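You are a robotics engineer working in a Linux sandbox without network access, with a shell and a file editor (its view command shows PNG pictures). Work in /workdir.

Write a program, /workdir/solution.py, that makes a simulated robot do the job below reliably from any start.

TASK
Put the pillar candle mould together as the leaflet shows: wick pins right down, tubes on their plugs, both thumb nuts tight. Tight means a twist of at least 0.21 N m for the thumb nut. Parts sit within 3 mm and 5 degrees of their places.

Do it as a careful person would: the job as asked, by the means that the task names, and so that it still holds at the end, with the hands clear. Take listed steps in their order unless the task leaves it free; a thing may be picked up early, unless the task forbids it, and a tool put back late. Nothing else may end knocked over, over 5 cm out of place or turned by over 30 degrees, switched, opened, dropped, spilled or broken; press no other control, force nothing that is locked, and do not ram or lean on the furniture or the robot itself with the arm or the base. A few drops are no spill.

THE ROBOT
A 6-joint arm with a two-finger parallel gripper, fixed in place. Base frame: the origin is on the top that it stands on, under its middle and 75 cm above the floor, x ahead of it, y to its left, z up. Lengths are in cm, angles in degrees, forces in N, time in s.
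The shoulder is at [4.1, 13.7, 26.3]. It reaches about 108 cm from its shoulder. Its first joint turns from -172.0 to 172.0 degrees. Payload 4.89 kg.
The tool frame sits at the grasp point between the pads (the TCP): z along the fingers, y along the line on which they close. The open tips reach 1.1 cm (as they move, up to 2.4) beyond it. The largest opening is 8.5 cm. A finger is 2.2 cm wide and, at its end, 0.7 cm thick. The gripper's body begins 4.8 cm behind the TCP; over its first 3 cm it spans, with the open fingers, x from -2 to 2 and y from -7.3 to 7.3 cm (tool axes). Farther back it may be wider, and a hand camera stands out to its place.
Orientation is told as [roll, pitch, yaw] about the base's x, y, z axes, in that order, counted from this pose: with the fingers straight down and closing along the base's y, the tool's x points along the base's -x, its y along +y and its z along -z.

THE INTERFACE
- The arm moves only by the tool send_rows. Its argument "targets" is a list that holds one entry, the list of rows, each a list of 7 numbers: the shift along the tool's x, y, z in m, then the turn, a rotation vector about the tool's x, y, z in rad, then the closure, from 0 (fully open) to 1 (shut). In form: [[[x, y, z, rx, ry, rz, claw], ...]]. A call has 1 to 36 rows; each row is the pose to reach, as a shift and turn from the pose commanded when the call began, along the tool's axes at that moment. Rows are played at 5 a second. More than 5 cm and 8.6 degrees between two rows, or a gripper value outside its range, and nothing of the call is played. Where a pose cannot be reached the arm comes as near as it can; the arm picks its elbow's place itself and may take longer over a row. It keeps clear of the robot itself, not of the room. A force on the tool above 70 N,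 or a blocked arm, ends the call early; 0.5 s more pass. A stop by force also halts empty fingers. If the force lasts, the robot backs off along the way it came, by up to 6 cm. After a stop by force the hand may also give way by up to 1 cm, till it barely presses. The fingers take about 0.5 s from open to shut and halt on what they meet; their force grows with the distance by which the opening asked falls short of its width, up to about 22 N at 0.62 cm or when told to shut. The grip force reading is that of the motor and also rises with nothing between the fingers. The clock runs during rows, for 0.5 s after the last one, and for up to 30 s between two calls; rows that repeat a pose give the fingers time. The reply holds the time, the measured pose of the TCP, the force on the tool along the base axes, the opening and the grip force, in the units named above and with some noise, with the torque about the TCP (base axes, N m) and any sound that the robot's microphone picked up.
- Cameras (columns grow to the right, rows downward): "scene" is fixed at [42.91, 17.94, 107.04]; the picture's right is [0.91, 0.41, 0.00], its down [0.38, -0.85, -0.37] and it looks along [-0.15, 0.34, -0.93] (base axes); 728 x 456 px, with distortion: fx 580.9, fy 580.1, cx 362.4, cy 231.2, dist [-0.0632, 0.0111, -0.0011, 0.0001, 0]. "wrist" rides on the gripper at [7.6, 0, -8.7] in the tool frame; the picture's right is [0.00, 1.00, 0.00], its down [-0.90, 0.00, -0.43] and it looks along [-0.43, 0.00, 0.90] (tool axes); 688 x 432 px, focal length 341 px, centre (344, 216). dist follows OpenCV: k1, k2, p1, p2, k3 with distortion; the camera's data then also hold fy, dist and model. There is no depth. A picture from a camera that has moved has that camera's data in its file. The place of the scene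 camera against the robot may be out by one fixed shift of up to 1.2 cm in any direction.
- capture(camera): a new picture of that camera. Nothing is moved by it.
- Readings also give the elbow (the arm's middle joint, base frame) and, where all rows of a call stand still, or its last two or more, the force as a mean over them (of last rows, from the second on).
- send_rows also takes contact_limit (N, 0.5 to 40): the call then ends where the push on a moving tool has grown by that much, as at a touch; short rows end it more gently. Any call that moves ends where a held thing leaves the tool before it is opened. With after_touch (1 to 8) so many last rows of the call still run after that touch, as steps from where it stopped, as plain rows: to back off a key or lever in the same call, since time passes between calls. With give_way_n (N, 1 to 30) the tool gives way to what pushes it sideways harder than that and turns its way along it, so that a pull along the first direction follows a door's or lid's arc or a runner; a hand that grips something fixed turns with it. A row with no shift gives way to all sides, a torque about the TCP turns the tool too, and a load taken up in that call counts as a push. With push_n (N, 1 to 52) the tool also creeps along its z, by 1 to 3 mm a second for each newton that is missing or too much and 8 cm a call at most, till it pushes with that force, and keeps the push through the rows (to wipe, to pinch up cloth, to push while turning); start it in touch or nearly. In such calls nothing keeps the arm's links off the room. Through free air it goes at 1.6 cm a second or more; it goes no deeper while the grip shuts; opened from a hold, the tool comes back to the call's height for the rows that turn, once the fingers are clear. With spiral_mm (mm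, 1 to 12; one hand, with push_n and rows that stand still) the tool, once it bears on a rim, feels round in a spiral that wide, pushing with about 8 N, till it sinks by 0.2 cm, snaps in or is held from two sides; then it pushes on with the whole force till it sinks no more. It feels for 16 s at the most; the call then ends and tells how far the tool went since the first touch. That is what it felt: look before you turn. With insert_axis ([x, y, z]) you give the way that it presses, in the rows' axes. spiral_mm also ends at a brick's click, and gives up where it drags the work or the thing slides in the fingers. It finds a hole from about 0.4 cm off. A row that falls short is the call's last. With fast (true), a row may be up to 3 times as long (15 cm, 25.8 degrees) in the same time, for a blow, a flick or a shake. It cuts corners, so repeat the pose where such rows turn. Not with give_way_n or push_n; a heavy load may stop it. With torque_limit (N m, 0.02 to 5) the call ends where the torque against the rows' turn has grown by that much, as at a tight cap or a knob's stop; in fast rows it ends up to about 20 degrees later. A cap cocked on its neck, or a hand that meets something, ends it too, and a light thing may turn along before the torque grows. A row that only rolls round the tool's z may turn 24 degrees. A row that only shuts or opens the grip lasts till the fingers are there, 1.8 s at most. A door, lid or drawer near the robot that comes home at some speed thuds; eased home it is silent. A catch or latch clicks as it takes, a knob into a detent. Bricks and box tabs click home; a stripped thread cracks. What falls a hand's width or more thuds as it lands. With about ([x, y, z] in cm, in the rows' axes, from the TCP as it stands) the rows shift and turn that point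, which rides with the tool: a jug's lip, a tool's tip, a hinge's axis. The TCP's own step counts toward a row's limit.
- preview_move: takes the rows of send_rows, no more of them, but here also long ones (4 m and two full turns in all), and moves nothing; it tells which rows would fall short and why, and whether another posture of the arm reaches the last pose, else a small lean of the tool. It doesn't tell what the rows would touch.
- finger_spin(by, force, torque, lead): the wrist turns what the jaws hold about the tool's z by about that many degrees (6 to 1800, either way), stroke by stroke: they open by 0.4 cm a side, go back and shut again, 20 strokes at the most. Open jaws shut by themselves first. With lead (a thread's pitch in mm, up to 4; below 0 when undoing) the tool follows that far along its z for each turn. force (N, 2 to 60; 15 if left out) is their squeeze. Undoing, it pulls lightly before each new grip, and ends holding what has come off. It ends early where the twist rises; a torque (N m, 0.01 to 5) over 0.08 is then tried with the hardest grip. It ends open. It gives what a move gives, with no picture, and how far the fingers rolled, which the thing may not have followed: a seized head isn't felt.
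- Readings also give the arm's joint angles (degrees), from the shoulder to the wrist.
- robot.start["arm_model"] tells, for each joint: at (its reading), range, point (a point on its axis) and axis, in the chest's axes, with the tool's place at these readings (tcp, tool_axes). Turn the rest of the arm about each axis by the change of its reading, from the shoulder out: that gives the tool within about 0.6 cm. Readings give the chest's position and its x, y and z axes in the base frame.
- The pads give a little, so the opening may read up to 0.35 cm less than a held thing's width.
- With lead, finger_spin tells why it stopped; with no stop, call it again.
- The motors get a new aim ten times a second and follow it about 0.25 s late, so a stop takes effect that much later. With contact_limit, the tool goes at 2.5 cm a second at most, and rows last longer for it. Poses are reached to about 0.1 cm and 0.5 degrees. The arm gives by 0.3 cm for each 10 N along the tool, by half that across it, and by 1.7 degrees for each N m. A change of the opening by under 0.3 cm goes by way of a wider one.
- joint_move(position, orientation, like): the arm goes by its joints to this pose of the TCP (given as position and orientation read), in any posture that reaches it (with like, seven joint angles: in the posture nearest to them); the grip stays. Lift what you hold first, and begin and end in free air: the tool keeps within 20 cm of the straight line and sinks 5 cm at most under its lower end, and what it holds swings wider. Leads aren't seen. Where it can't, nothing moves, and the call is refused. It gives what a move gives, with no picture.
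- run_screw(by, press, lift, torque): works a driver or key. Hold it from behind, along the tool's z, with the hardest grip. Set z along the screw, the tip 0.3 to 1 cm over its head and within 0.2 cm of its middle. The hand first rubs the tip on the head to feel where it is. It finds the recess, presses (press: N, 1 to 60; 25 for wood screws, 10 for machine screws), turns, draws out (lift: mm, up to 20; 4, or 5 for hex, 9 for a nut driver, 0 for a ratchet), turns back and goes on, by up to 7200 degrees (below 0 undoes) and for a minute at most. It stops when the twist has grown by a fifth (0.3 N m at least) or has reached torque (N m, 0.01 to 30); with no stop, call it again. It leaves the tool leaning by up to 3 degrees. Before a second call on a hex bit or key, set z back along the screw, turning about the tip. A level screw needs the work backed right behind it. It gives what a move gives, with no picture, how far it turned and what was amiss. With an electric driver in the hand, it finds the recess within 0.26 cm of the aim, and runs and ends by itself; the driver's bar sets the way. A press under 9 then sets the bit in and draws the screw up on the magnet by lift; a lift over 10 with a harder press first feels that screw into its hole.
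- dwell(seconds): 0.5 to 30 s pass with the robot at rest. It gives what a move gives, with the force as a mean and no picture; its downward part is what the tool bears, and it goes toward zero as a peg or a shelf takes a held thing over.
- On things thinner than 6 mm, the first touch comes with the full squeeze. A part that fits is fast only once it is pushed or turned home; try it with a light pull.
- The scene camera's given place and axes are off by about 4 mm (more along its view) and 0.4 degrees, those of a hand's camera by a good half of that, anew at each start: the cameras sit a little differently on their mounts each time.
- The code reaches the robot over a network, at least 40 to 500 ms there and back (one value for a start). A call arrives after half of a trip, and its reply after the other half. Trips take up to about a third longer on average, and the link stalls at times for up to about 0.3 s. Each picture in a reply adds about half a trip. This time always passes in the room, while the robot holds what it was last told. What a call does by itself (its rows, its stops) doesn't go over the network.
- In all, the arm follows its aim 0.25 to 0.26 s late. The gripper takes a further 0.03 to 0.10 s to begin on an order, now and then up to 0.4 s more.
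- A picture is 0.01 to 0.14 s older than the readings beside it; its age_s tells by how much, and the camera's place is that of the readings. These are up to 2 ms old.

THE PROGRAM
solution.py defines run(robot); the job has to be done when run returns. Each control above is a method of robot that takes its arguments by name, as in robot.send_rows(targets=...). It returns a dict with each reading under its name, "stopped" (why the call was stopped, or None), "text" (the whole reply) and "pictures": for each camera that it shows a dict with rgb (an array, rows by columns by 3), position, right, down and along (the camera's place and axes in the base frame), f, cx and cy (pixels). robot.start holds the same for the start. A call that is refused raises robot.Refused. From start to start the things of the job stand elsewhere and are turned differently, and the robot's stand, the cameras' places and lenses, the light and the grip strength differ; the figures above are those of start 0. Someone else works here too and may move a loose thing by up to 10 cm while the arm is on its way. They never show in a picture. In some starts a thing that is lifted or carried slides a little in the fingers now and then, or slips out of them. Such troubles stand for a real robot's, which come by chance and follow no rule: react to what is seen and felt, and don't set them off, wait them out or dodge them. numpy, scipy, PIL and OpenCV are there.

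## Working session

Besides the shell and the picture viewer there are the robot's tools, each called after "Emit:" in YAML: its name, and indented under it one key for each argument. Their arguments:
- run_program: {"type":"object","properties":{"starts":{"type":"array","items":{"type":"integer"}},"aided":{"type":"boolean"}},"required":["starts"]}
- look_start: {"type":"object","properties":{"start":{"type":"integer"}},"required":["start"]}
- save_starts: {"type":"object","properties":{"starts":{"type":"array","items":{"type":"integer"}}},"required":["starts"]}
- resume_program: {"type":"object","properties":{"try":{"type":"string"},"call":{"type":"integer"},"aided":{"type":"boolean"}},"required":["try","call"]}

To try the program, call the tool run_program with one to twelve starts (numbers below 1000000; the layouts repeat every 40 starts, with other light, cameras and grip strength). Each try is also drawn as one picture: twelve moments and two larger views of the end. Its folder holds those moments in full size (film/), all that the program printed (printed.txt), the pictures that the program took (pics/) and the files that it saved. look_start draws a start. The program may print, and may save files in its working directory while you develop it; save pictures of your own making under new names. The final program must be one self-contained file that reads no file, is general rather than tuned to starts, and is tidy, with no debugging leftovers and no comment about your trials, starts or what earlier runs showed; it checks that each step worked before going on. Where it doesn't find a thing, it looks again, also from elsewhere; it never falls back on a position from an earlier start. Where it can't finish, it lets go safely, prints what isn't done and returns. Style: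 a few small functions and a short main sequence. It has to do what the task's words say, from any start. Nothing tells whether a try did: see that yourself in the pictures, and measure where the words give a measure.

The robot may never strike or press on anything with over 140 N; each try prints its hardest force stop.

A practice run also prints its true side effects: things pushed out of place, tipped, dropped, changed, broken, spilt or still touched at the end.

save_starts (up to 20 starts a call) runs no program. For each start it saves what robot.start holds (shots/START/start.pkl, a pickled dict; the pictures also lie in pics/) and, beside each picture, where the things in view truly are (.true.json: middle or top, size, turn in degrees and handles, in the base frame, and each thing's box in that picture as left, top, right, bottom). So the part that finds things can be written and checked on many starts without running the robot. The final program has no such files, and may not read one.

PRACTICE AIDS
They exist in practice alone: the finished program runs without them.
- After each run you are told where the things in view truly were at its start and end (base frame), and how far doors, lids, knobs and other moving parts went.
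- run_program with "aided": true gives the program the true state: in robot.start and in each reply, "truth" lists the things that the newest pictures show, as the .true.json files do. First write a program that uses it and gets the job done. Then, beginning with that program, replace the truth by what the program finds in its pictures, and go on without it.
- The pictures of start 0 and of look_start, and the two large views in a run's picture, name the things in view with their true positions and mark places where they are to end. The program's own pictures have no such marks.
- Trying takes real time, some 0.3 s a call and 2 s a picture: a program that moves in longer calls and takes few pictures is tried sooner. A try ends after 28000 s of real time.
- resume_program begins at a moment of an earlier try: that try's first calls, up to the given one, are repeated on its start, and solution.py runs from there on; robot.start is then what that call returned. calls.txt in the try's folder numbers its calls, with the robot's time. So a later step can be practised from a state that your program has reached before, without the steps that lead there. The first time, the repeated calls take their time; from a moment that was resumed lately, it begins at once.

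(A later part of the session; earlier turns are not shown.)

```bash
cd /workdir && cat src/d_bench.py; cat mk.sh; cat src/z_debug.py
```

```text
# ---------------------------------------------------------------- what is where

def hand_spheres(gap):
    """The hand as spheres (x, y, z, radius) in the tool frame."""
    half, tip = gap / 2, tip_reach(gap)
    finger = np.array([(x, half + 0.33, tip - 0.35, 0.37) for x in (-0.75, 0, 0.75)]
                      + [(x, half + 0.6, tip - 1.7, 0.7) for x in (-0.6, 0.6)]
                      + [(0, half + 1.2, tip - 4.5, 1.8), (0, 4.3 + gap / 10, -6.5, 2.1)])
    body = [(0, 0, -9, 4.2), (0, 0, -14, 4.2), (0, 0, -24, 6.5), (8.2, 0, -10, 2.4), (-4.5, 0, -12, 2.2)]
    return np.vstack([finger, finger * (1, -1, 1, 1), body])


def columns_of(kind, T):
    """A thing as upright columns (x, y, top, radius)."""
    length, width, height = SIZE[kind]
    half = (length - width) / 2 + (length > width) * 0.15 * width
    levels = np.linspace(max(height, RIM_TOP), 0, int(height) + 2 if fallen(T) else 1)
    points = carry_points(T, box_corners(np.linspace(-half, half, int(half) + 1), [0], levels))
    return np.insert(points + (0, 0, width / 2 * np.sin(np.radians(tilt(T)))), 3, width / 2, axis=1)


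def beside_mount(points):
    """How far points lie outside the robot's mounting plate, seen from above."""
    return (abs(points[..., :2] - MOUNT_MIDDLE) - MOUNT_HALF).max(-1)


class Bench:
    """The places of the mould, of the loose parts and of whatever else stands about."""

    SEARCH_SPOTS = ((-34, 5), (32, 0), (0, 5), (22, -20), (25, 20), (-10, -16), (-25, 16), (48, -8), (0, 0))

    def __init__(self, arm):
        self.arm, self.view, self.base = arm, None, None
        self.loose = {kind: [] for kind in ("pad", "plate", "block", "tube", "nut", "pin")}
        self.fitted, self.misses, self.mislaid = [], [], set()
        self.searches = {kind: product((34, 42, 27), self.SEARCH_SPOTS) for kind in self.loose}
        self.cells = level_grid(SHOULDER, 120, 1.0, 0.0)
        self.green = np.zeros(self.cells.shape[:2], bool)
        self.low = norm((self.cells - SHOULDER)[..., :2], axis=-1) < 30

    def look(self):
        arm = self.arm
        picture = arm.robot.capture(camera="wrist")["pictures"]["wrist"]
        self.view = View(picture, arm.T, arm.gap, arm.camera, self.view and self.view.balance)
        return self.view

    def note(self, view):
        """Take in what a view shows; returns the loose things found in it."""
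        rgb, in_sight = view.sample(self.cells)
        self.green |= in_sight & coloured(rgb, "bench")
        self.low |= self.green | in_sight & coloured(rgb, "block")
        found = {}
        for kind, known in self.loose.items():
            poses = self.pins_in(view, found["block"]) if kind == "pin" else detect(view, kind, known)
            found[kind] = self.update(kind, poses)
        standing = [(kind, T) for kind, T in self.things() if not fallen(T)]
        for kind in self.mislaid & {"pin", "tube"}:
            found[kind] += self.update(kind, lying(view, kind, standing))
        return found

    def update(self, kind, poses):
        """Enter the poses at which loose things were seen in place of what was known of them."""
        poses = [T for T in poses if apart(T, self.base) < 65 and self.doubts(kind, T) < 3
                 and (fallen(T) or not self.fitted or not self.on_mould(middle_of(kind, T)))]
        older = [T for T in self.loose[kind] if all(offset(kind, T, new) > 3 for new in poses)]
        self.loose[kind] = (poses + older)[:1 if kind in (*FLAT, "block") else None]
        return poses

    def pins_in(self, view, blocks):
        known, slots = self.loose["pin"], [T @ flat(x, 0, SLOT_FLOOR) for T in blocks[:1] for x in SLOTS]
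        self.loose["pin"] = [T for T in known if fallen(T) or not slots]
        return [T for T in slots if pin_stands(view, T, any(apart(T, pin) < 2 for pin in known))]

    def forget(self, kind, part):
        self.loose[kind] = [T for T in self.loose[kind] if T is not part]

    def strike_off(self, kind, part):
        """Note that a part is not where it had seemed to be."""
        self.forget(kind, part)
        self.misses.append(middle_of(kind, part))

    def doubts(self, kind, part):
        return sum(norm(middle_of(kind, part) - miss) < 1.5 for miss in self.misses)

    def on_mould(self, point):
        return (abs(carry_points(inv(self.base), point)[:2]) < np.divide(SIZE["base"][:2], 2)).all()

    def seat(self, kind, x):
        return self.base @ flat(x, 0, SEAT[kind])

    def things(self):
        return ([(kind, T) for kind, poses in self.loose.items() for T in poses] + [("base", self.base)]
                + [("stud", self.base @ flat(x, 0)) for x in STUDS]
                + [(kind, self.seat(kind, x)) for kind, x in self.fitted])

    def covered(self, margin):
        """The cells of the bench that lie under known things or this near them."""
        columns = np.vstack([columns_of(*thing) for thing in self.things()])
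        return np.any([norm(self.cells[..., :2] - c[:2], axis=-1) < c[3] + margin for c in columns], 0)

    def read_map(self, values, points):
        return ndimage.map_coordinates(values, (points - self.cells[0, 0]).T[1::-1], order=1)

    def clearance(self, skip=None, slope=0.5):
        """A function of tool pose and spheres: their distance from everything but one part.

        Large unknown things are taken to lean back by this slope, as the leaflet does."""
        labels, _ = ndimage.label(ndimage.binary_opening(~(self.low | self.covered(2.5)), np.ones((3, 3))))
        large = (labels > 0) & (np.bincount(labels.ravel())[labels] > 150)
        large = ndimage.binary_closing(large, iterations=2)
        room = ndimage.distance_transform_edt(~large) - ndimage.distance_transform_edt(large)
        points, rgb, in_sight = self.view.plan(1.2, 0.4)
        slats = points[in_sight & ndimage.binary_opening(coloured(rgb, "block"))]
        mount = self.cells[abs(beside_mount(self.cells) + 2.2) < 0.5] + (0, 0, MOUNT_TOP)
        small = self.cells[(labels > 0) & ~large] + (0, 0, 8)
        columns = np.vstack([columns_of(kind, T) for kind, T in self.things() if T is not skip]
                            + [np.insert(slats, 3, 0.2, axis=1), np.insert([*mount, *small], 3, 0.5, axis=1)])

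        def distance(T, spheres):
            centres = carry_points(T, spheres[:, :3])
            beside = norm(centres[:, None, :2] - columns[:, :2], axis=2) - columns[:, 3]
            above = centres[:, None, 2] - columns[:, 2]
            to_columns = np.where((beside > 0) & (above > 0), np.hypot(beside, above),
                                  np.maximum(beside, above)).min(1)
            to_large = (self.read_map(room, centres) + slope * centres[:, 2]) / np.hypot(1, slope)
            return np.min([to_columns, to_large, centres[:, 2] + 1], axis=0) - spheres[:, 3]
        return distance

    def awkwardness(self, gap, skip=None):
        """A function that rates a tool pose by the room round the hand, the reach and the turn to it."""
        clearance, spheres = self.clearance(skip), hand_spheres(gap)
        wanted, here = np.clip(spheres[:, 3] * 1.3, 0.4, 3.0), split_yaw(self.arm.T)[0]

        def rating(T):
            cramped = max(0, 1 - (clearance(T, spheres) / wanted).min())
            strained = max(0, 0.5 - min(posture(T)[2], posture(up(T, 5))[2]))
            return 8 * cramped ** 2 + 4 * strained + abs(split_yaw(T)[0] - here) / 120
        return rating

    def aim_at(self, target, distance, yaws=range(0, 360, 20), pitches=(15, 0, -15)):
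        """Point the camera at a target from a place that is clear and in easy reach."""
        arm, clearance = self.arm, self.clearance(slope=0.1)
        spheres, here = hand_spheres(FULL_GAP), split_yaw(arm.T)[0]
        back = DOWN @ pose(-carry_points(CAMERA, (0, 0, distance)))
        options = [((abs(roll) + abs(pitch - pitches[0])) / 15, flat(*target, yaw) @ pose(turn=(roll, pitch, 0)) @ back)
                   for yaw, pitch, roll in product(yaws, pitches, (0, -15, 15))]

        def rating(T):
            return (abs(split_yaw(T)[0] - here) / 90 + 2 * max(0, 2 - clearance(T, spheres).min())
                    + 20 * max(0, 0.5 - posture(T)[2]))
        arm.travel(best_option(options, rating, lambda T: arm.can_follow(arm.route(T, CRUISE))), CRUISE)

    def look_at(self, *aim):
        self.aim_at(*aim)
        return self.look()

    def base_sightings(self):
        """Look over the bench from one place after another; yields what looks like the mould base."""
        arm = self.arm
        bearing = bench_bearing(arm.robot.start["pictures"]["scene"])
        bearing = heading(arm.T[:3, 3] - SHOULDER) if bearing is None else bearing
        for shift, twist in ((0, 0), (0, 70), (18, -40), (-18, 40), (0, -90), (36, 0), (-30, 0)):
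            spot = SHOULDER + 46 * direction(bearing + shift)
            with suppress(Trouble):
                arm.travel(raised(flat(*spot[:2], 0, bearing + twist) @ pose(turn=(0, 8, 0)) @ DOWN, 33), 27)
            for base in detect(self.look(), "base")[:1]:
                yield facing(base, base[:3, 3] - SHOULDER)

    def calibrate_on(self, base):
        """Calibrate the hand camera on the base; False if the pictures do not agree with it."""
        self.base, views = base, [self.view]
        self.note(self.view)
        for yaw, distance, pitch in ((-72, 36, 22), (-108, 23, 3), (72, 23, 3), (108, 36, 22)):
            with suppress(Trouble):
                views.append(self.look_at(middle_of("base", up(base, 1)), distance,
                                          [heading(base[:, 0]) + yaw], [pitch]))
        camera, self.base, match = calibrate(views, base)
        if match < 0.6 or len(views) < 3:
            return False
        for view in views:
            self.arm.camera = view.camera = camera
            self.note(view)
        return True

    def survey(self):
        """Find the base and see what stands on either side of it."""
        if not any(self.calibrate_on(base) for base in self.base_sightings()):
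            raise Failure("the mould base was not found")
        for spot in self.SEARCH_SPOTS[1::-1]:
            self.scan((self.base @ flat(*spot))[:3, 3], 40)

    def scan(self, spot, distance=34):
        """See what lies round this spot of the bench, if the camera can get there."""
        with suppress(Trouble):
            self.note(self.look_at(spot * (1, 1, 0), distance))

    def find(self, kind):
        """The last known pose of such a part; if there is none, look round the bench for one."""
        while not self.loose[kind]:
            distance, spot = next(self.searches[kind], (None, None))
            if spot is None:
                raise Failure(f"no {kind} was found")
            self.mislaid.add(kind)
            self.scan((self.base @ flat(*spot))[:3, 3], distance)
        return min(self.loose[kind], key=lambda T: (self.doubts(kind, T), fallen(T), apart(T, self.base)))

    def find_again(self, kind, guess):
        """The part's pose from a new picture, or None if it is no longer there."""
        for T in self.note(self.look())[kind]:
            if offset(kind, T, guess) < 2 and fallen(T) == fallen(guess):
                return self.range_pin(T) if kind == "pin" and fallen(T) else T
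        return self.strike_off(kind, guess)

    def range_pin(self, seen):
        """A fallen pin may lie on something: take its height from a second picture."""
        first, arm = self.view, self.arm
        aside = [(0, pose(side * 7 * seen[:3, 1]) @ up(arm.T, 2)) for side in (-1, 1)]
        arm.follow(best_option(aside, self.awkwardness(FULL_GAP), lambda T: arm.can_follow([T])))
        pin, match = triangulate_pin([first, self.look()], seen)
        if match < 0.3:
            return self.strike_off("pin", seen)
        self.forget("pin", seen)
        self.loose["pin"].append(pin)
        return pin

    def inspect(self, kind, x, sunk=0.0):
        """Look at the mould and follow its base; tells whether this part shows in its place."""
        yaws = heading(self.base[:, 0]) + np.array([-130, -50, 50, 130])
        view = self.look_at(self.seat("pad", x / 2)[:3, 3], 28, yaws, (15, 25))
        base, match = fit_pose("base", view, self.base, (0.1, 0.1, 0, 0, 0, 0.5), (4, 2.5, 1.5))
        self.base = base if match > 0.35 else self.base
        if kind == "pin":
            return False
        seat = up(self.seat(kind, x), -sunk)
        spread = (0.1, 0.1, 0.1, 0, 0, 0) if kind in ROUND else (0.1, 0.1, 0.2, 0.1, 1, 0.5)
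        T, match = fit_pose(kind, view, seat, spread, (4, 2.5, 2))
        return match > 0.45 and apart(T, seat) < 0.3 and tilt(T) < 2


#!/bin/bash
# usage: mk.sh [final | extra.py]
cd /workdir
cat src/[a-e]_*.py > solution.py
[ "$1" = final ] || cat src/z_debug.py $1 >> solution.py
python -c "import ast;ast.parse(open('solution.py').read())"


# ======== development logging (not part of the final program)
import pickle, sys, traceback
np.set_printoptions(precision=2, suppress=True, linewidth=200)
_run = run
_LOG = []; _VIEWS = []
def _log(*a): _LOG.append(' '.join(str(x) for x in a))
def _p(T): return f"({T[0,3]:.2f} {T[1,3]:.2f} {T[2,3]:.2f} y{heading(T[:,0]):.1f} t{tilt(T):.1f})"
def _h(H): A = DOWN @ H; return f"{A[:3,3]}{turn_of(A)}"
_NAMES = {'red sealing pad': 'pad', 'blue pouring plate': 'plate', 'wick pin': 'pin', 'mould tube': 'tube', 'thumb nut': 'nut', 'mould base': 'base', 'pin block': 'block', 'plate rest': 'rest'}
_SKIP = ('t','position','orientation','wrist_force','ft_torque','finger_gap','finger_force','joint angles','elbow','chest position','chest axes',"joints allow a turn about the tool's z of")
class _Spy:
    def __init__(s, robot): s.r = robot; s.start = robot.start; s.Refused = robot.Refused; s.n = 0; s.seen = set(); s.truth = []; s.held = None
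    def __getattr__(s, name):
        def call(**kw):
            if s.n > 800: raise RuntimeError('too many calls')
            r = getattr(s.r, name)(**kw); s.n += 1
            f = sys._getframe(1); st = []
            while f and len(st) < 3:
                if f.f_code.co_name not in ('send', 'w', '<genexpr>', '<lambda>'): st.append(f.f_code.co_name)
                f = f.f_back
            ex = [l[:260] for l in r['text'].split('\n') if l.split(':')[0] not in _SKIP]
            ex = [e[:17] + ' TOUCH' if 'as much as was asked' in e else e.replace('mean force: ', 'mF') for e in ex]
            if 'position' in r:
                _log(f"  #{s.n}", '<'.join(st), r['t'], r['position'], r['orientation'], 'F', r['wrist_force'], 'Tq', r['ft_torque'], 'gap', r['finger_gap'], *ex)
            else: _log(f"  #{s.n}", '<'.join(st), *ex)
            for t in r.get('truth') or []:
                key = (t['name'], tuple(t['centre']), t.get('tilt'), t.get('yaw'))
                if key not in s.seen and t['name'] in _NAMES: s.seen = {k for k in s.seen if k[0] != key[0] or norm(np.subtract(k[1], key[1])) > 2.5} | {key}; _log('    TRUE', _NAMES[t['name']], t['centre'], 'y', t['yaw'], 't', t['tilt'], t['foot_top_z'])
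            if r.get('truth'): s.truth = [dict(t, name=_NAMES[t['name']]) for t in r['truth'] if t['name'] in _NAMES]
            if r.get('truth') and 'position' in r:
                if r['finger_force'] > 8 and r['finger_gap'] > 0.2:
                    T = pose(r["position"], Rotation.from_euler("xyz", r["orientation"], degrees=True).as_rotvec(degrees=True))
                    c = [(norm(np.array(t['centre']) - T[:3, 3] + (0, 0, 3)), i) for i, t in enumerate(s.truth) if t['name'] in BITE and abs(SIZE[t['name']][1] - r['finger_gap']) < 0.4]
                    if c and min(c)[0] < 8 and st[0] != 'spin':
                        t = s.truth[min(c)[1]]; h = carry_points(inv(T), t['centre'])
                        if s.held is not None and norm(h - s.held) > 0.17: _log(f"* SLID {t['name']} {h - s.held} t{t['tilt']} #{s.n} {st[0]}"); s.held = h
                        if s.held is None: s.held = h
                else: s.held = None
            return r
        return call
def _wrap(owner, name, fmt):
    f = owner[name] if isinstance(owner, dict) else getattr(owner, name)
    def w(*a, **k):
        try: r = f(*a, **k)
        except Trouble as e:
            if not getattr(e, 'told', 0): _log('!! TROUBLE in', name, e); e.told = 1
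            raise
        m = fmt(r, *a, **k)
        if m: _log(m)
        return r
    owner.__setitem__(name, w) if isinstance(owner, dict) else setattr(owner, name, w)
_G = globals()
def _look(v, b):
    _VIEWS.append(dict(n=b.arm.robot.n, tool=v.tool, gap=b.arm.gap, camera=v.camera, base=b.base, loose={k: list(x) for k, x in b.loose.items()}, fitted=list(b.fitted), held=b.arm.held, taken=b.arm.taken_from, mislaid=set(b.mislaid), bare=np.packbits(b.low), green=np.packbits(b.green), truth=b.arm.robot.truth, by=sys._getframe(2).f_code.co_name, loc={k: x for k, x in sys._getframe(2).f_locals.items() if k in ('kind', 'held', 'x')}))
_wrap(Bench, 'look', _look)
_MOVES = []
_send = Arm.send
def _send2(a, poses, **o):
    T0 = a.T; r = _send(a, poses, **o); _MOVES.append((a.robot.n, T0, poses[-1], a.T, o, r['stopped'])); return r
_send2.__code__ = _send2.__code__.replace(co_name='send'); Arm.send = _send2
_wrap(Bench, 'note', lambda r, b, v: '   saw ' + ' '.join(k + _p(T) for k in r for T in r[k]))
_wrap(_G, 'calibrate', lambda r, *a: f"* calib {(inv(CAMERA)@r[0])[:3,3]}{turn_of(inv(CAMERA)@r[0])} base{_p(r[1])} m{r[2]:.2f}")
_wrap(_G, 'choose_grasp', lambda r, b, k, part: f"   grasp {k} {_p(part)} held {_h(square_in_hand(k, inv(r[0])@part))} room {posture(r[0])[2]:.1f} clear {b.clearance(skip=part)(r[0],hand_spheres(SIZE[k][1]+JAW_PLAY)).min():.2f}")
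_wrap(_G, 'lay_down', lambda r, b, k: f"* laid {k} #{b.arm.robot.n}")
_wrap(_G, 'press_home', lambda r, b, k, *a: f"* pressed {r:.2f}")
_wrap(_G, 'insert', lambda *a: None)
_wrap(_G, 'locate', lambda *a: None)
_wrap(_G, 'pick', lambda r, b, k, *a: f"* picked {k} {_h(b.arm.held)} #{b.arm.robot.n}")
_wrap(_G, 'fit_pose', lambda r, k, vs, g, *a, **kw: sys._getframe(2).f_code.co_name == 'inspect' and f"   insp {k} {(inv(g)@r[0])[:3,3]}{turn_of(inv(g)@r[0])} m{r[1]:.2f}")
_wrap(Bench, 'inspect', lambda r, b, k, *x: f"* {'ok' if r else 'BAD'} {k} #{b.arm.robot.n}")
_wrap(_G, 'see_in_hand', lambda r, b, k, *a: f"{'*' if r > 0.3 else '  '} inhand {k} {_h(b.arm.held)} d{r:.2f} #{b.arm.robot.n}")
_wrap(Arm, 'lower_to', lambda r, *a: f"* left {r:.2f}")
_wrap(_G, 'spin', lambda r, b, *x: f"* s{b.arm.reply['fingers rolled']:.0f}{'T' if r[1] else b.arm.reply['stopped'] or ''}")
def run(robot):
    spy = _Spy(robot)
    try: _G.get('_dev', _run)(spy)
    except (Trouble, Failure) as e: _log('!! ENDED', e)
    except Exception: _log('!! CRASH', traceback.format_exc()[-900:])
    open('log.txt', 'w').write('\n'.join(_LOG) + '\n'); pickle.dump(_VIEWS, open('views.pkl', 'wb')); pickle.dump(_MOVES, open('moves.pkl', 'wb'))
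    for l in _LOG:
        if l.startswith('!!'): print(l[-400:])
```

```bash
cd /workdir && cat src/c_vision.py; cat dev/x_flip.py; cat sm; cat lg; ls; ls runs 2>/dev/null | tail
```

```text
# ---------------------------------------------------------------- pictures

def tip_reach(gap):
    """How far the fingertips reach beyond the TCP at this opening."""
    return np.interp(gap, (0, 3.0, 4.1, 5.4, 6.5, 8.5), (2.41, 2.39, 2.24, 2.03, 1.76, 1.08))


def greenish(rgb):
    red, green, blue = np.moveaxis(np.asarray(rgb, float), -1, 0)
    return (green > red + 3) & (green > 60) & (1.88 * green > red + blue) & (blue > 0.75 * green) \
        & (blue < 1.1 * green)


class View:
    """A picture of the hand camera, balanced so that the bench top always has one colour."""

    BENCH = np.float32([115, 145, 138])

    def __init__(self, picture, tool, gap, camera, balance=None):
        rgb = np.asarray(picture["rgb"], np.float32)
        bench = rgb[::4, ::4][greenish(rgb[::4, ::4])]
        if len(bench) > 500:
            balance = self.BENCH / np.median(bench, axis=0)
        self.balance = balance
        self.rgb = rgb if balance is None else rgb * balance
        self.tool, self.camera = tool, camera
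        self.focal, self.centre = picture["f"], np.array([picture["cx"], picture["cy"]]) - 0.5
        self.clear = self.beside_fingers(gap)

    def beside_fingers(self, gap):
        mask = np.zeros(self.rgb.shape[:2], np.uint8)
        mask[2:-2, 2:-2] = 1
        half, tip = gap / 2, tip_reach(gap)
        for side in (-1, 1):
            end = box_corners((-1.2, 1.25), (half - 0.08, half + 0.85), (tip + 0.1,))
            root = box_corners((-1.2, 1.4), (half - 0.08, half + 1.7), (tip - 3.8,))
            links = box_corners((-1.0, 1.9), (half + 0.1, half + 5.0), (tip - 4.2, tip - 6.5))
            for corners in (np.vstack([end, root]), links):
                outline = self.pixels(carry_points(inv(self.camera), corners * (1, side, 1)))
                cv2.fillConvexPoly(mask, cv2.convexHull(outline.astype(np.int32)), 0)
        return mask

    def pixels(self, seen):
        return seen[..., :2] / np.maximum(seen[..., 2:], 0.1) * self.focal + self.centre

    def from_base(self):
        return inv(self.tool @ self.camera)

    def shows(self, pixels):
        limit = np.array(self.clear.shape[::-1]) - 1
        index = np.clip(np.round(pixels), 0, limit).astype(int)
        return self.clear[index[..., 1], index[..., 0]] > 0

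    def sample(self, points):
        """Colours at a grid of base-frame points, and which of them are in sight."""
        pixels = self.pixels(carry_points(self.from_base(), points)).astype(np.float32)
        return cv2.remap(self.rgb, pixels, None, cv2.INTER_LINEAR), self.shows(pixels)

    def plan(self, height, cell):
        """The picture redrawn from above on a level plane: points, colours, in sight."""
        eye = self.tool @ self.camera
        reach = min(1.25 * (eye[2, 3] - height), 50.0)
        middle = eye[:3, 3] + eye[:3, 2] * (eye[2, 3] - height)
        points = level_grid(middle, reach, cell, height)
        return (points, *self.sample(points))


def level_grid(middle, reach, cell, height):
    x, y = np.meshgrid(*(m + np.arange(-reach, reach, cell) for m in middle[:2]))
    return np.stack([x, y, np.full_like(x, height)], axis=-1)


def hues(rgb):
    """How much lighter, redder and bluer than the bench top a balanced picture is."""
    red, green, blue = np.moveaxis(np.log((rgb + 4) / (View.BENCH + 4)), -1, 0)
    return green, red - green, blue - green


def coloured(rgb, kind):
    """Where a balanced picture has the colour of this kind of thing."""
    light, red, blue = hues(rgb)
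    if kind == "bench":
        return (abs(red) < 0.09) & (abs(blue) < 0.09) & (light > -0.8)
    if kind == "base":
        return (red > 0.13) & (red < 0.42) & (abs(blue) < 0.14) & (light > -0.5)
    if kind == "pad":
        return (red > 0.72) & (blue < 0.1)
    if kind == "plate":
        return (blue > 0.2) & (red < 0.05)
    if kind == "block":
        return (red > 0.3) & (red < 0.72) & (blue < -0.2)
    if kind == "boss":
        return (red > 0.25) & (red < 0.75) & (blue < -0.68)
    return (light < -0.65) & (red > 0.08) & (red < 0.45) & (abs(blue) < 0.22)


# ---------------------------------------------------------------- outlines and their fit

def edge(start, end, weights):
    """Samples of a straight edge: point, tangent, and the colour mix that is higher on its left."""
    start, run = np.array(start, float), np.subtract(end, start)
    count = int(2.5 * norm(run)) + 1
    shares = (np.arange(count)[:, None] + 0.5) / count
    return np.c_[start + shares * run, np.tile([*run / norm(run), *weights], (count, 1))]


def ring(x, radius, z, weights, count=24):
    """Samples of a circle; the colour mix is higher inside it."""
    angle = np.arange(count) * 2 * np.pi / count
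    cos, sin, zero = np.cos(angle), np.sin(angle), np.zeros(count)
    return np.c_[x + radius * cos, radius * sin, zero + z, -sin, cos, zero,
                 np.tile(weights, (count, 1))]


def slab(kind, eye, weights, near, far):
    """A block's outline, at one height on the sides that face the eye and another elsewhere."""
    corners = np.array([(-1, -1), (1, -1), (1, 1), (-1, 1), (-1, -1)]) * SIZE[kind][:2] / 2
    sides = []
    for start, end in zip(corners, corners[1:]):
        z = near if ((eye[:2] - start) @ (start + end) > 0) == (eye[2] > 0) else far
        sides.append(edge((*start, z), (*end, z), weights))
    return np.vstack(sides)


def drum(radius, low, high, eye, weights):
    """The silhouette of a cylinder between these heights; the colour mix is higher inside it."""
    lower, upper = (ring(0, radius, z, np.sign(eye[2] - z) * weights, 36) for z in (low, high))
    side_shows, right = lower[:, :2] @ eye[:2] > radius ** 2, radius * direction(heading(eye) + 90)[:2]
    edges = [lower[side_shows != (eye[2] < low)], upper[side_shows != (eye[2] > high)]]
    if abs(eye[2]) < norm(eye[:2]):
        edges += [edge((*right, low), (*right, high), weights), edge((*-right, high), (*-right, low), weights)]
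    return np.vstack(edges)


def relief(kind, eye):
    """The edges that tell the upper side of pad or plate from the lower: plugs, or the rim's inside."""
    if kind == "pad":
        return np.vstack([ring(x, 1.75, 1.3, (1.5, 0, 0)) for x in PLUGS])
    return np.vstack([edge((-8 * side, 2.45 * side, 1.3), (8 * side, 2.45 * side, 1.3), (0, 0.5, 1))
                      for side in (-1, 1)])


def outline(kind, eye):
    """The edges that a thing shows to an eye at this place in its own frame."""
    above = eye[2] > 0
    face, mirror = (SIZE[kind][2], 1) if above else (0.0, -1)
    if kind == "base":
        edges = [slab(kind, eye, (1.5, -0.75, 0), 2.16, 2.16)]
    elif kind == "block":
        edges = [slab(kind, eye, (1, 0, -1), 0.0, face)]
        edges += [ring(x, 0.3, face, (-1, 0, 0.3), 12) for x in SLOTS]
    elif kind == "pad":
        edges = [slab(kind, eye, (0.7, -1, 0), 0.0, 0.6)]
        edges += [ring(x, 0.48, face, (-1, 0.5, 0)) for x in STUDS]
        edges += [ring(x, 0.5 if above else 0.25, 1.3 * above, (-1.5, 0, 0), 12) for x in PLUGS]
    elif kind == "plate":
        edges = [border := slab(kind, eye, (0, -1, 0.8), 0.0, 0.5)]
        border[(abs(border[:, 0]) < 8.55) & (border[:, 2] > 0), 2] = RIM_TOP
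        edges += [ring(x, 0.48, face, (0.5, 0, -1)) for x in STUDS]
        edges += [ring(x, 1.34, face, (0.3, 0.4, -1)) for x in PLUGS]
    elif kind == "tube":
        edges = [ring(0, 2.05, face, (1.6, -0.8, 0), 36), ring(0, 1.8, face, (-1.4, 0.4, 0))]
    else:
        edges = [drum(1.46, 0.55, 1.7, eye, mirror * np.array((0, -0.5, 0)))]
        if abs(eye[2]) > 0.5 * norm(eye):
            edges.append(ring(0, 0.43, face, (-0.5,) * 3))
            edges += [] if above else [ring(0, 0.85, 0.0, (0.5, 0.5, 0))]
    return np.vstack(edges) * ([1] * 6 + [mirror] * 3)


def find_edges(view, to_camera, samples, reach):
    """For each sample its pixel, its normal, the offset of the edge along that, and if found."""
    pixels = view.pixels(carry_points(to_camera, samples[:, :3]))
    along = view.pixels(carry_points(to_camera, samples[:, :3] + 0.01 * samples[:, 3:6])) - pixels
    along /= norm(along, axis=1, keepdims=True) + 1e-9
    normal = along[:, ::-1] * (-1, 1)
    steps = np.arange(-reach - 1, reach + 1.01, 0.25)
    lines = pixels[:, None] + normal[:, None] * steps[:, None]
    colours = sum(cv2.remap(view.rgb, (lines + k * along[:, None]).astype(np.float32), None,
                            cv2.INTER_CUBIC, borderMode=cv2.BORDER_REPLICATE) for k in (-1, 0, 1))
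    level = np.einsum("nsc,nc->ns", colours / 3, samples[:, 6:])
    fall = (level[:, :-6] - level[:, 6:]) * view.shows(lines[:, 3:-3])
    best, row = np.argmax(fall[:, 1:-1], axis=1) + 1, np.arange(len(fall))
    before, peak, after = fall[row, best - 1], fall[row, best], fall[row, best + 1]
    found = (peak >= np.maximum(before, after)) & (peak > 7) & view.shows(pixels)
    nudge = 0.125 * (before - after) / np.minimum(before - 2 * peak + after, -1e-6)
    return pixels, normal, steps[best + 3] + nudge * found, found


def fit_edges(kind, views, to_camera, spread, reaches):
    """Unknowns, of about this spread, that lay the outline on the pictures; and how well (0..1)."""
    spread = np.array(spread, float)
    values, nudges = np.zeros(len(spread)), np.eye(len(spread)) * 1e-3
    for reach in reaches:
        slopes, offsets, in_sight, total = [], [], 0, 0
        for view in views:
            M = to_camera(values, view)
            samples = outline(kind, inv(M)[:3, 3])
            pixels, normal, offset, found = find_edges(view, M, samples, reach)
            moved = [view.pixels(carry_points(to_camera(values + n, view), samples[:, :3]))
                     for n in nudges]
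            slopes.append((((moved - pixels) * normal).sum(2).T * 1e3)[found])
            offsets.append(offset[found])
            in_sight, total = in_sight + view.shows(pixels).sum(), total + len(pixels)
        slopes, offsets, change = np.vstack(slopes), np.concatenate(offsets), 0 * values
        for scale in np.geomspace(1.5 * reach, max(0.6, reach / 3), 5):
            weighted = slopes.T * 4 / (1 + ((offsets - slopes @ change) / scale) ** 2) ** 2
            change = np.linalg.solve(weighted @ slopes + np.diag(spread ** -2),
                                     weighted @ offsets - values / spread ** 2)
        values = values + change
    return values, (abs(offsets - slopes @ change) < 1).sum() / max(in_sight, 0.4 * total)


def fit_pose(kind, view, guess, spread, reaches, axes=None):
    """The pose near the guess that suits the picture best, and how well (0..1).

    The spread counts along and about the given axes, or else the thing's own."""
    axes = guess if axes is None else axes
    inner, to_camera = inv(axes) @ guess, view.from_base()

    def placed(values):
        return axes @ pose(values[:3], values[3:]) @ inner
    values, match = fit_edges(kind, [view], lambda v, _: to_camera @ placed(v), np.maximum(spread, 1e-4), reaches)
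    return placed(values), match


def calibrate(views, base):
    """The camera's true place on the hand and the base's pose, from several views of the base."""
    def unpack(values):
        return CAMERA @ pose(values[:3], values[3:6]), base @ flat(*values[6:])

    def to_camera(values, view):
        camera, placed = unpack(values)
        return inv(view.tool @ camera) @ placed
    spread = (0.3, 0.3, 0.3, 0.4, 0.4, 0.2, 1, 1, 0.005, 2)
    values, match = fit_edges("base", views, to_camera, spread, (10, 6, 3, 2, 1.5))
    return (*unpack(values), match)


# ---------------------------------------------------------------- finding things

def oblong_guesses(view, kind):
    length, width, height = SIZE[kind]
    points, rgb, in_sight = view.plan(max(height, 1.4), 0.25)
    mask = ndimage.binary_closing(coloured(rgb, kind) & in_sight, iterations=2)
    labels, _ = ndimage.label(ndimage.binary_opening(ndimage.binary_fill_holes(mask), iterations=5))
    for label in np.flatnonzero(np.bincount(labels.ravel())[1:] / 16 > 0.5 * length * width) + 1:
        middle, sides, yaw = cv2.minAreaRect(points[labels == label][:, :2].astype(np.float32))
        hidden = length - max(sides)
        if -3.5 < hidden < 0.4 * length and -1.8 < min(sides) - width < 3.0:
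            for shift in (0, -hidden / 2, hidden / 2) if hidden > 0.5 else (0,):
                yield flat(*middle, 0.0, yaw + 90 * (sides[1] > sides[0])) @ flat(shift, 0)


def round_guesses(view, kind):
    cell = 0.15
    points, rgb, in_sight = view.plan(SIZE[kind][2], cell)
    radius, brass = cell * np.hypot(*np.mgrid[-20:21, -20:21]), coloured(rgb, "boss")
    if kind == "tube":
        level = np.clip((2 * rgb[..., 0] - rgb[..., 1] - 85) / 50, 0, 1)
        inside, around = abs(radius - 1.92) < 0.13, abs(abs(radius - 1.92) - 0.4) < 0.12
    else:
        level = coloured(rgb, kind) | brass
        inside, around = radius < 1.4, abs(radius - 2.5) < 0.4
    score = cv2.filter2D((level * in_sight).astype(np.float32), -1,
                         inside / inside.sum() - around / around.sum())
    peaks = (score == ndimage.maximum_filter(score, 19)) & (score > (0.25 if kind == "tube" else 0.42))
    for spot in points[peaks][np.argsort(-score[peaks])][:8]:
        if kind == "tube":
            yield flat(*spot[:2])
        elif in_sight[near := norm(points - spot, axis=-1) < 2].all():
            yield from nut_guesses(spot, points[brass & near])


def nut_guesses(spot, brass):
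    """The ways a nut may rest here: leaning, upright, or, where its brass boss shows, fallen over."""
    rests = [(1.2, 47, yaw) for yaw in range(0, 360, 45)]
    if len(brass) < 12:
        rests += [(0.85, 0, 0)]
    else:
        rests += [(0.85, 180, 0)]
        rests += [(1.43, 90, heading(spot - brass.mean(0)) + yaw) for yaw in range(-40, 41, 20)]
    return [flat(*spot[:2], z, yaw) @ pose(turn=(0, lean, 0)) @ flat(0, 0, -0.85) for z, lean, yaw in rests]


def hidden_by(view, things, points):
    """Which points of a plan lie behind these things."""
    eye, mask = (view.tool @ view.camera)[:3, 3], np.zeros(points.shape[:2], np.uint8)
    for kind, T in things:
        rays = carry_points(T, corners_of(kind)) - eye
        shadow = eye + rays * (points[0, 0] - eye)[2] / np.minimum(rays[:, 2:], -1) - points[0, 0]
        cells = shadow[:, :2] / (points[1, 1] - points[0, 0])[:2]
        cv2.fillConvexPoly(mask, cv2.convexHull(cells.round().astype(np.int32)), 1)
    return mask > 0


def steeliness(rgb):
    """About 1 for bare steel, and about 0 for both the bench and wood."""
    _, red, blue = hues(rgb)
    return (red + 1.25 * blue) / 0.17


def steel_lines(rgb, hidden):
    """Maps (0..1) of the thin steel lines in a plan, and of what no pin would lie beside."""
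    ground = ndimage.grey_opening(cv2.blur(steeliness(rgb), (3, 3)), (7, 7))
    return np.dstack([np.clip(steeliness(rgb) - ground, 0, 1) * ~hidden, 0.7 * (ground > 0.8)])


def steel_patches(rgb, hidden):
    """Maps (0..1) of the small steel-grey patches in a plan, and of all else but bench."""
    light, red, blue = hues(cv2.blur(rgb, (3, 3)))
    other = hidden | (red > 0.33) | (blue < -0.075) | (light < -1.0)
    labels, _ = ndimage.label(ndimage.binary_opening((red > 0.08) > other, iterations=3))
    other |= (labels > 0) & (np.bincount(labels.ravel())[labels] > 4000)
    other = ndimage.binary_dilation(other, iterations=2)
    return np.dstack([np.clip(hues(rgb)[1] / 0.14, 0, 1) * ~other, 0.2 * other])


def lying(view, kind, standing, cell=0.13):
    """Poses of the tubes or pins that lie on their side among these standing things, best first."""
    _, width, length = SIZE[kind]
    points, rgb, in_sight = view.plan(0.7 * width, cell)
    if kind == "pin":
        standing = [thing for thing in standing if thing[0] in ("stud", "pin")]
    hidden = ~in_sight | hidden_by(view, standing, points)
    maps = (steel_lines if kind == "pin" else steel_patches)(rgb, hidden).astype(np.float32)
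    size, aside, fits = maps.shape[1::-1], round((width / 2 + 0.35) / cell), []
    centre, middle = (np.array(size) - 1) / 2, points.mean((0, 1))
    for yaw in range(0, 180, 2):
        turned = cv2.warpAffine(maps, cv2.getRotationMatrix2D(centre, yaw, 1), size)
        bar = cv2.blur(turned[..., 0], (round(length / cell), round(width / cell)))
        strip = cv2.blur(turned[..., 0] + turned[..., 1], (round(length / cell), 3))
        _, match, _, spot = cv2.minMaxLoc(bar - np.maximum(*(np.roll(strip, n, 0) for n in (aside, -aside))))
        x, y = (spot - centre) * cell
        if match > (0.42 if kind == "pin" else 0.55):
            fits.append((flat(*middle[:2], width / 2, yaw) @ pose((x + length / 2, y, 0), (0, -90, 0)), match))
    return distinct(kind, fits)


def pin_contrast(view, pin):
    """How clearly a steel line shows along a pin (0..1)."""
    across = np.cross(pin[:3, 2], (view.tool @ view.camera - pin)[:3, 3])
    line = carry_points(pin, box_corners([0], [0], np.linspace(0, SIZE["pin"][2], 56)))
    rgb, in_sight = view.sample(line[:, None] + np.outer((-0.5, 0.5, -0.15, 0, 0.15), across / norm(across)))
    level = steeliness(rgb)
    return (np.tanh(np.maximum(level[:, 2:].mean(1) - level[:, :2].max(1), 0)) * in_sight.all(1)).mean()


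def triangulate_pin(views, seen):
    """The pose of a fallen pin that the first view shows as if it lay on the bench, and how well it fits."""
    eye = (views[0].tool @ views[0].camera)[:3, 3]
    rays = carry_points(seen, [(0, 0, 0), (0, 0, SIZE["pin"][2])]) - eye

    def placed(values):
        """The pin with its ends raised and moved sideways, and slid along itself, by these amounts."""
        foot, head = eye + rays * (1 + values[:2, None] / rays[:, 2:]) + np.outer(values[2:4], seen[:3, 1])
        lean = heading((head[2] - foot[2], norm((head - foot)[:2])))
        return (flat(*(foot + head) / 2, heading(head - foot)) @ pose(turn=(0, lean, 0))
                @ flat(0, 0, values[4] - SIZE["pin"][2] / 2))

    def misfit(values):
        return -sum(pin_contrast(view, placed(values)) for view in views)
    values = min(np.array(list(product(*[np.arange(0, 7.1, 0.5)] * 2, [0], [0], [0]))), key=misfit)
    for step in (0.5, 0.2):
        simplex = np.vstack([values, values + step * np.diag((1, 1, 0.3, 0.3, 1))])
        values = minimize(misfit, values, method="Nelder-Mead", options={"initial_simplex": simplex, "maxfev": 200}).x
    pin = placed(values)
    return seen if values[:2].max() < 0.6 else pin, min(pin_contrast(view, pin) for view in views)


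def distinct(kind, fits):
    """The poses of these fits, best first, without those that show one thing twice."""
    found = []
    for T, _ in sorted(fits, key=lambda fit: -fit[1]):
        if all(offset(kind, T, other) > max(0.6 * SIZE[kind][0], 0.45 * SIZE[kind][2]) for other in found):
            found.append(T)
    return found


def on_bench(view, kind, T):
    """Whether bare bench shows round the thing, as it does not round a drawing or a patch of floor."""
    around = ring(0, 1.0, 0.0, (0, 0, 0), 36)[None, :, :3] * (np.array(SIZE[kind]) / 2 + 2.5)
    rgb, in_sight = view.sample(carry_points(T @ flat(0, 0, SIZE[kind][2] / 2), around) * (1, 1, 0))
    return (coloured(rgb, "bench") & in_sight).sum() > (20 if kind == "base" else 0.3 * max(in_sight.sum(), 12))


def fit_resting(view, kind, guess, rough):
    """Fit a thing that rests on the bench; pad and plate may lie tilted on their rest."""
    if kind in FLAT:
        axes, spread, reaches = guess, (1, 1, 1, 10, 4, 4), (14, 9, 6, 4, 2.5, 2)
    else:
        axes, reaches = flat(*middle_of(kind, guess)), (12, 7, 4, 2.5, 2)
        spread = (1, 1, 0, 0, 0, 15 * norm(guess[:2, 2]) if kind in ROUND else 4)
    if not rough or kind == "tube":
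        spread, reaches = np.divide(spread, 3), (3.5, 2.5, 2)
    return fit_pose(kind, view, guess, spread, reaches, axes)


def shows_relief(view, kind, T):
    to_camera = view.from_base() @ T
    pixels, _, _, found = find_edges(view, to_camera, relief(kind, inv(to_camera)[:3, 3]), 2)
    return found.sum() / max(view.shows(pixels).sum(), 20)


def detect(view, kind, known=()):
    """Poses of the things of this kind that rest on the bench in this view, best first."""
    guesses = list((round_guesses if kind in ROUND else oblong_guesses)(view, kind))
    if kind in FLAT:
        guesses = [T @ pose((0, 0, 0.8 + abs(roll) / 30), (roll, 0, 0))
                   for T in guesses for roll in range(-30, 31, 15)]
        guesses += [T @ overturn(kind) for T in guesses]
    fits = [fit_resting(view, kind, T, False) for T in known if kind in FLAT or not fallen(T)]
    fits += [fit_resting(view, kind, T, True) for T in guesses]
    fits = [(T, match) for T, match in fits if match > 0.6 and -1 < T[2, 3] < 5 and on_bench(view, kind, T)]
    if kind in FLAT:
        fits = [(T, match + (0.3 if fallen(T) else shows_relief(view, kind, T)) / 3) for T, match in fits]
    return distinct(kind, fits)


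def pin_stands(view, pin, unseen):
    """Whether a pin stands in this slot of the block: it shows as a line across the wood."""
    hole = carry_points(pin, (0, 0, SIZE["block"][2] - SLOT_FLOOR))
    away = hole - (view.tool @ view.camera)[:3, 3]
    patch = box_corners(np.linspace(0.5, 1.7, 10), np.linspace(-0.7, 0.7, 15), [0]).reshape(10, 15, 3)
    rgb, in_sight = view.sample(carry_points(flat(*hole, heading(away)), patch))
    if not in_sight.all() or not 0.15 < norm(away[:2]) / -away[2] < 1.3:
        return unseen
    profile = rgb[..., 0].mean(0)
    return abs(profile[5:10] / np.median(profile[[0, 1, 2, -3, -2, -1]]) - 1).max() > 0.06


def pin_slide(view, held):
    """How far a held pin has slid down: between the pads it shows as a dark band."""
    along = np.arange(carry_points(inv(held), (0, 0, 1.9))[2], SIZE["pin"][2] + 1, 0.05)
    line = np.stack(np.broadcast_arrays(0.0, [[-0.05, 0, 0.05]], along[:, None]), axis=-1)
    bright = view.sample(carry_points(view.tool @ held, line))[0].mean((1, 2)) > 60
    return SIZE["pin"][2] + 0.2 - along[np.argmax(bright)] if bright.any() else 0.0


def pose_in_hand(view, kind, held):
    """The pose of a held part in the tool frame; it may have slid down since it was last seen."""
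    if tilt(DOWN @ held) > (45 if kind in FLAT else 30):
        return held
    if kind == "pin":
        slide = pin_slide(view, held)
        return held @ flat(0, 0, -slide * (abs(slide) > 0.8))
    spread = (0.05, 0.02, 0.2, 0, 0.1, 0) if kind in ROUND else (0.4, 0.08, 0.3, 1, 3, 1)
    reaches = (4, 2.5, 2) if kind in ROUND else (10, 6, 4, 2.5, 2)
    T, match = max((fit_pose(kind, view, up(view.tool @ held, -slide), spread, reaches)
                    for slide in np.arange(0, BITE[kind], 0.25)), key=lambda fit: fit[1])
    return inv(view.tool) @ T if match > 0.35 else held


def bench_bearing(picture):
    """The direction from the robot in which the fixed camera sees the green bench top."""
    points = level_grid(SHOULDER, 90, 2.0, 0.0).reshape(-1, 3)
    seen = (points - picture["position"]) @ np.c_[picture["right"], picture["down"], picture["along"]]
    pixels = seen[:, :2] / np.maximum(seen[:, 2:], 1) * picture["f"] + (picture["cx"], picture["cy"])
    rgb = cv2.blur(np.asarray(picture["rgb"]), (5, 5))
    inside = ((pixels >= 0) & (pixels < rgb.shape[1::-1])).all(1) & (seen[:, 2] > 1)
    inside &= norm((points - SHOULDER)[:, :2], axis=1) < 90
    columns, rows = pixels[inside].astype(int).T
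    green = points[inside][greenish(rgb[rows, columns])]
    return heading(green.mean(0) - SHOULDER) if len(green) > 20 else None



def _dev(robot):
    bench = Bench(Arm(robot)); arm = bench.arm
    bench.survey()
    kind = 'pad' if bench.base[1, 3] > 0 or bench.base[0, 3] > 40 else 'plate'
    part = locate(bench, kind); bench.forget(kind, part); part = part @ overturn(kind)
    pick(bench, kind, part); lay_down(bench, kind)
    if not fallen(bench.find(kind)):
        part = locate(bench, kind); bench.forget(kind, part); part = part @ overturn(kind)
        pick(bench, kind, part); lay_down(bench, kind)
    _log('* FLIPPED')
    fetch(bench, kind)
#!/bin/bash
for d in /workdir/runs/$1*; do echo -n "== $(basename $d): "; grep "^\*\|^!!" $d/log.txt | grep -v "picked\|calib\|SLID nut" | sed 's/; the commanded pose is now the measured one//; s/^\* left//; s/^\* ok \([a-z]*\) #[0-9]*/\1;/; s/^\* //' | cut -c1-170 | paste -sd' ' | tr -s ' '; done
#!/bin/bash
# lg RUN from to [width]
sed -n "/#$2 /,/#$3 /p" /workdir/runs/$1/log.txt | sed 's/<fit_part//; s/<insert//; s/; the commanded pose is now the measured one//' | grep -v "can_follow.*every row\|taken" | cut -c1-${4:-190}
dev
lg
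mk.sh
pics
runs
shots
sm
solution.py
src
start0
v.png
025_start17
026_start12
026_start19
026_start20
026_start21
026_start7
027_start1
027_start17
027_start19
027_start20
```

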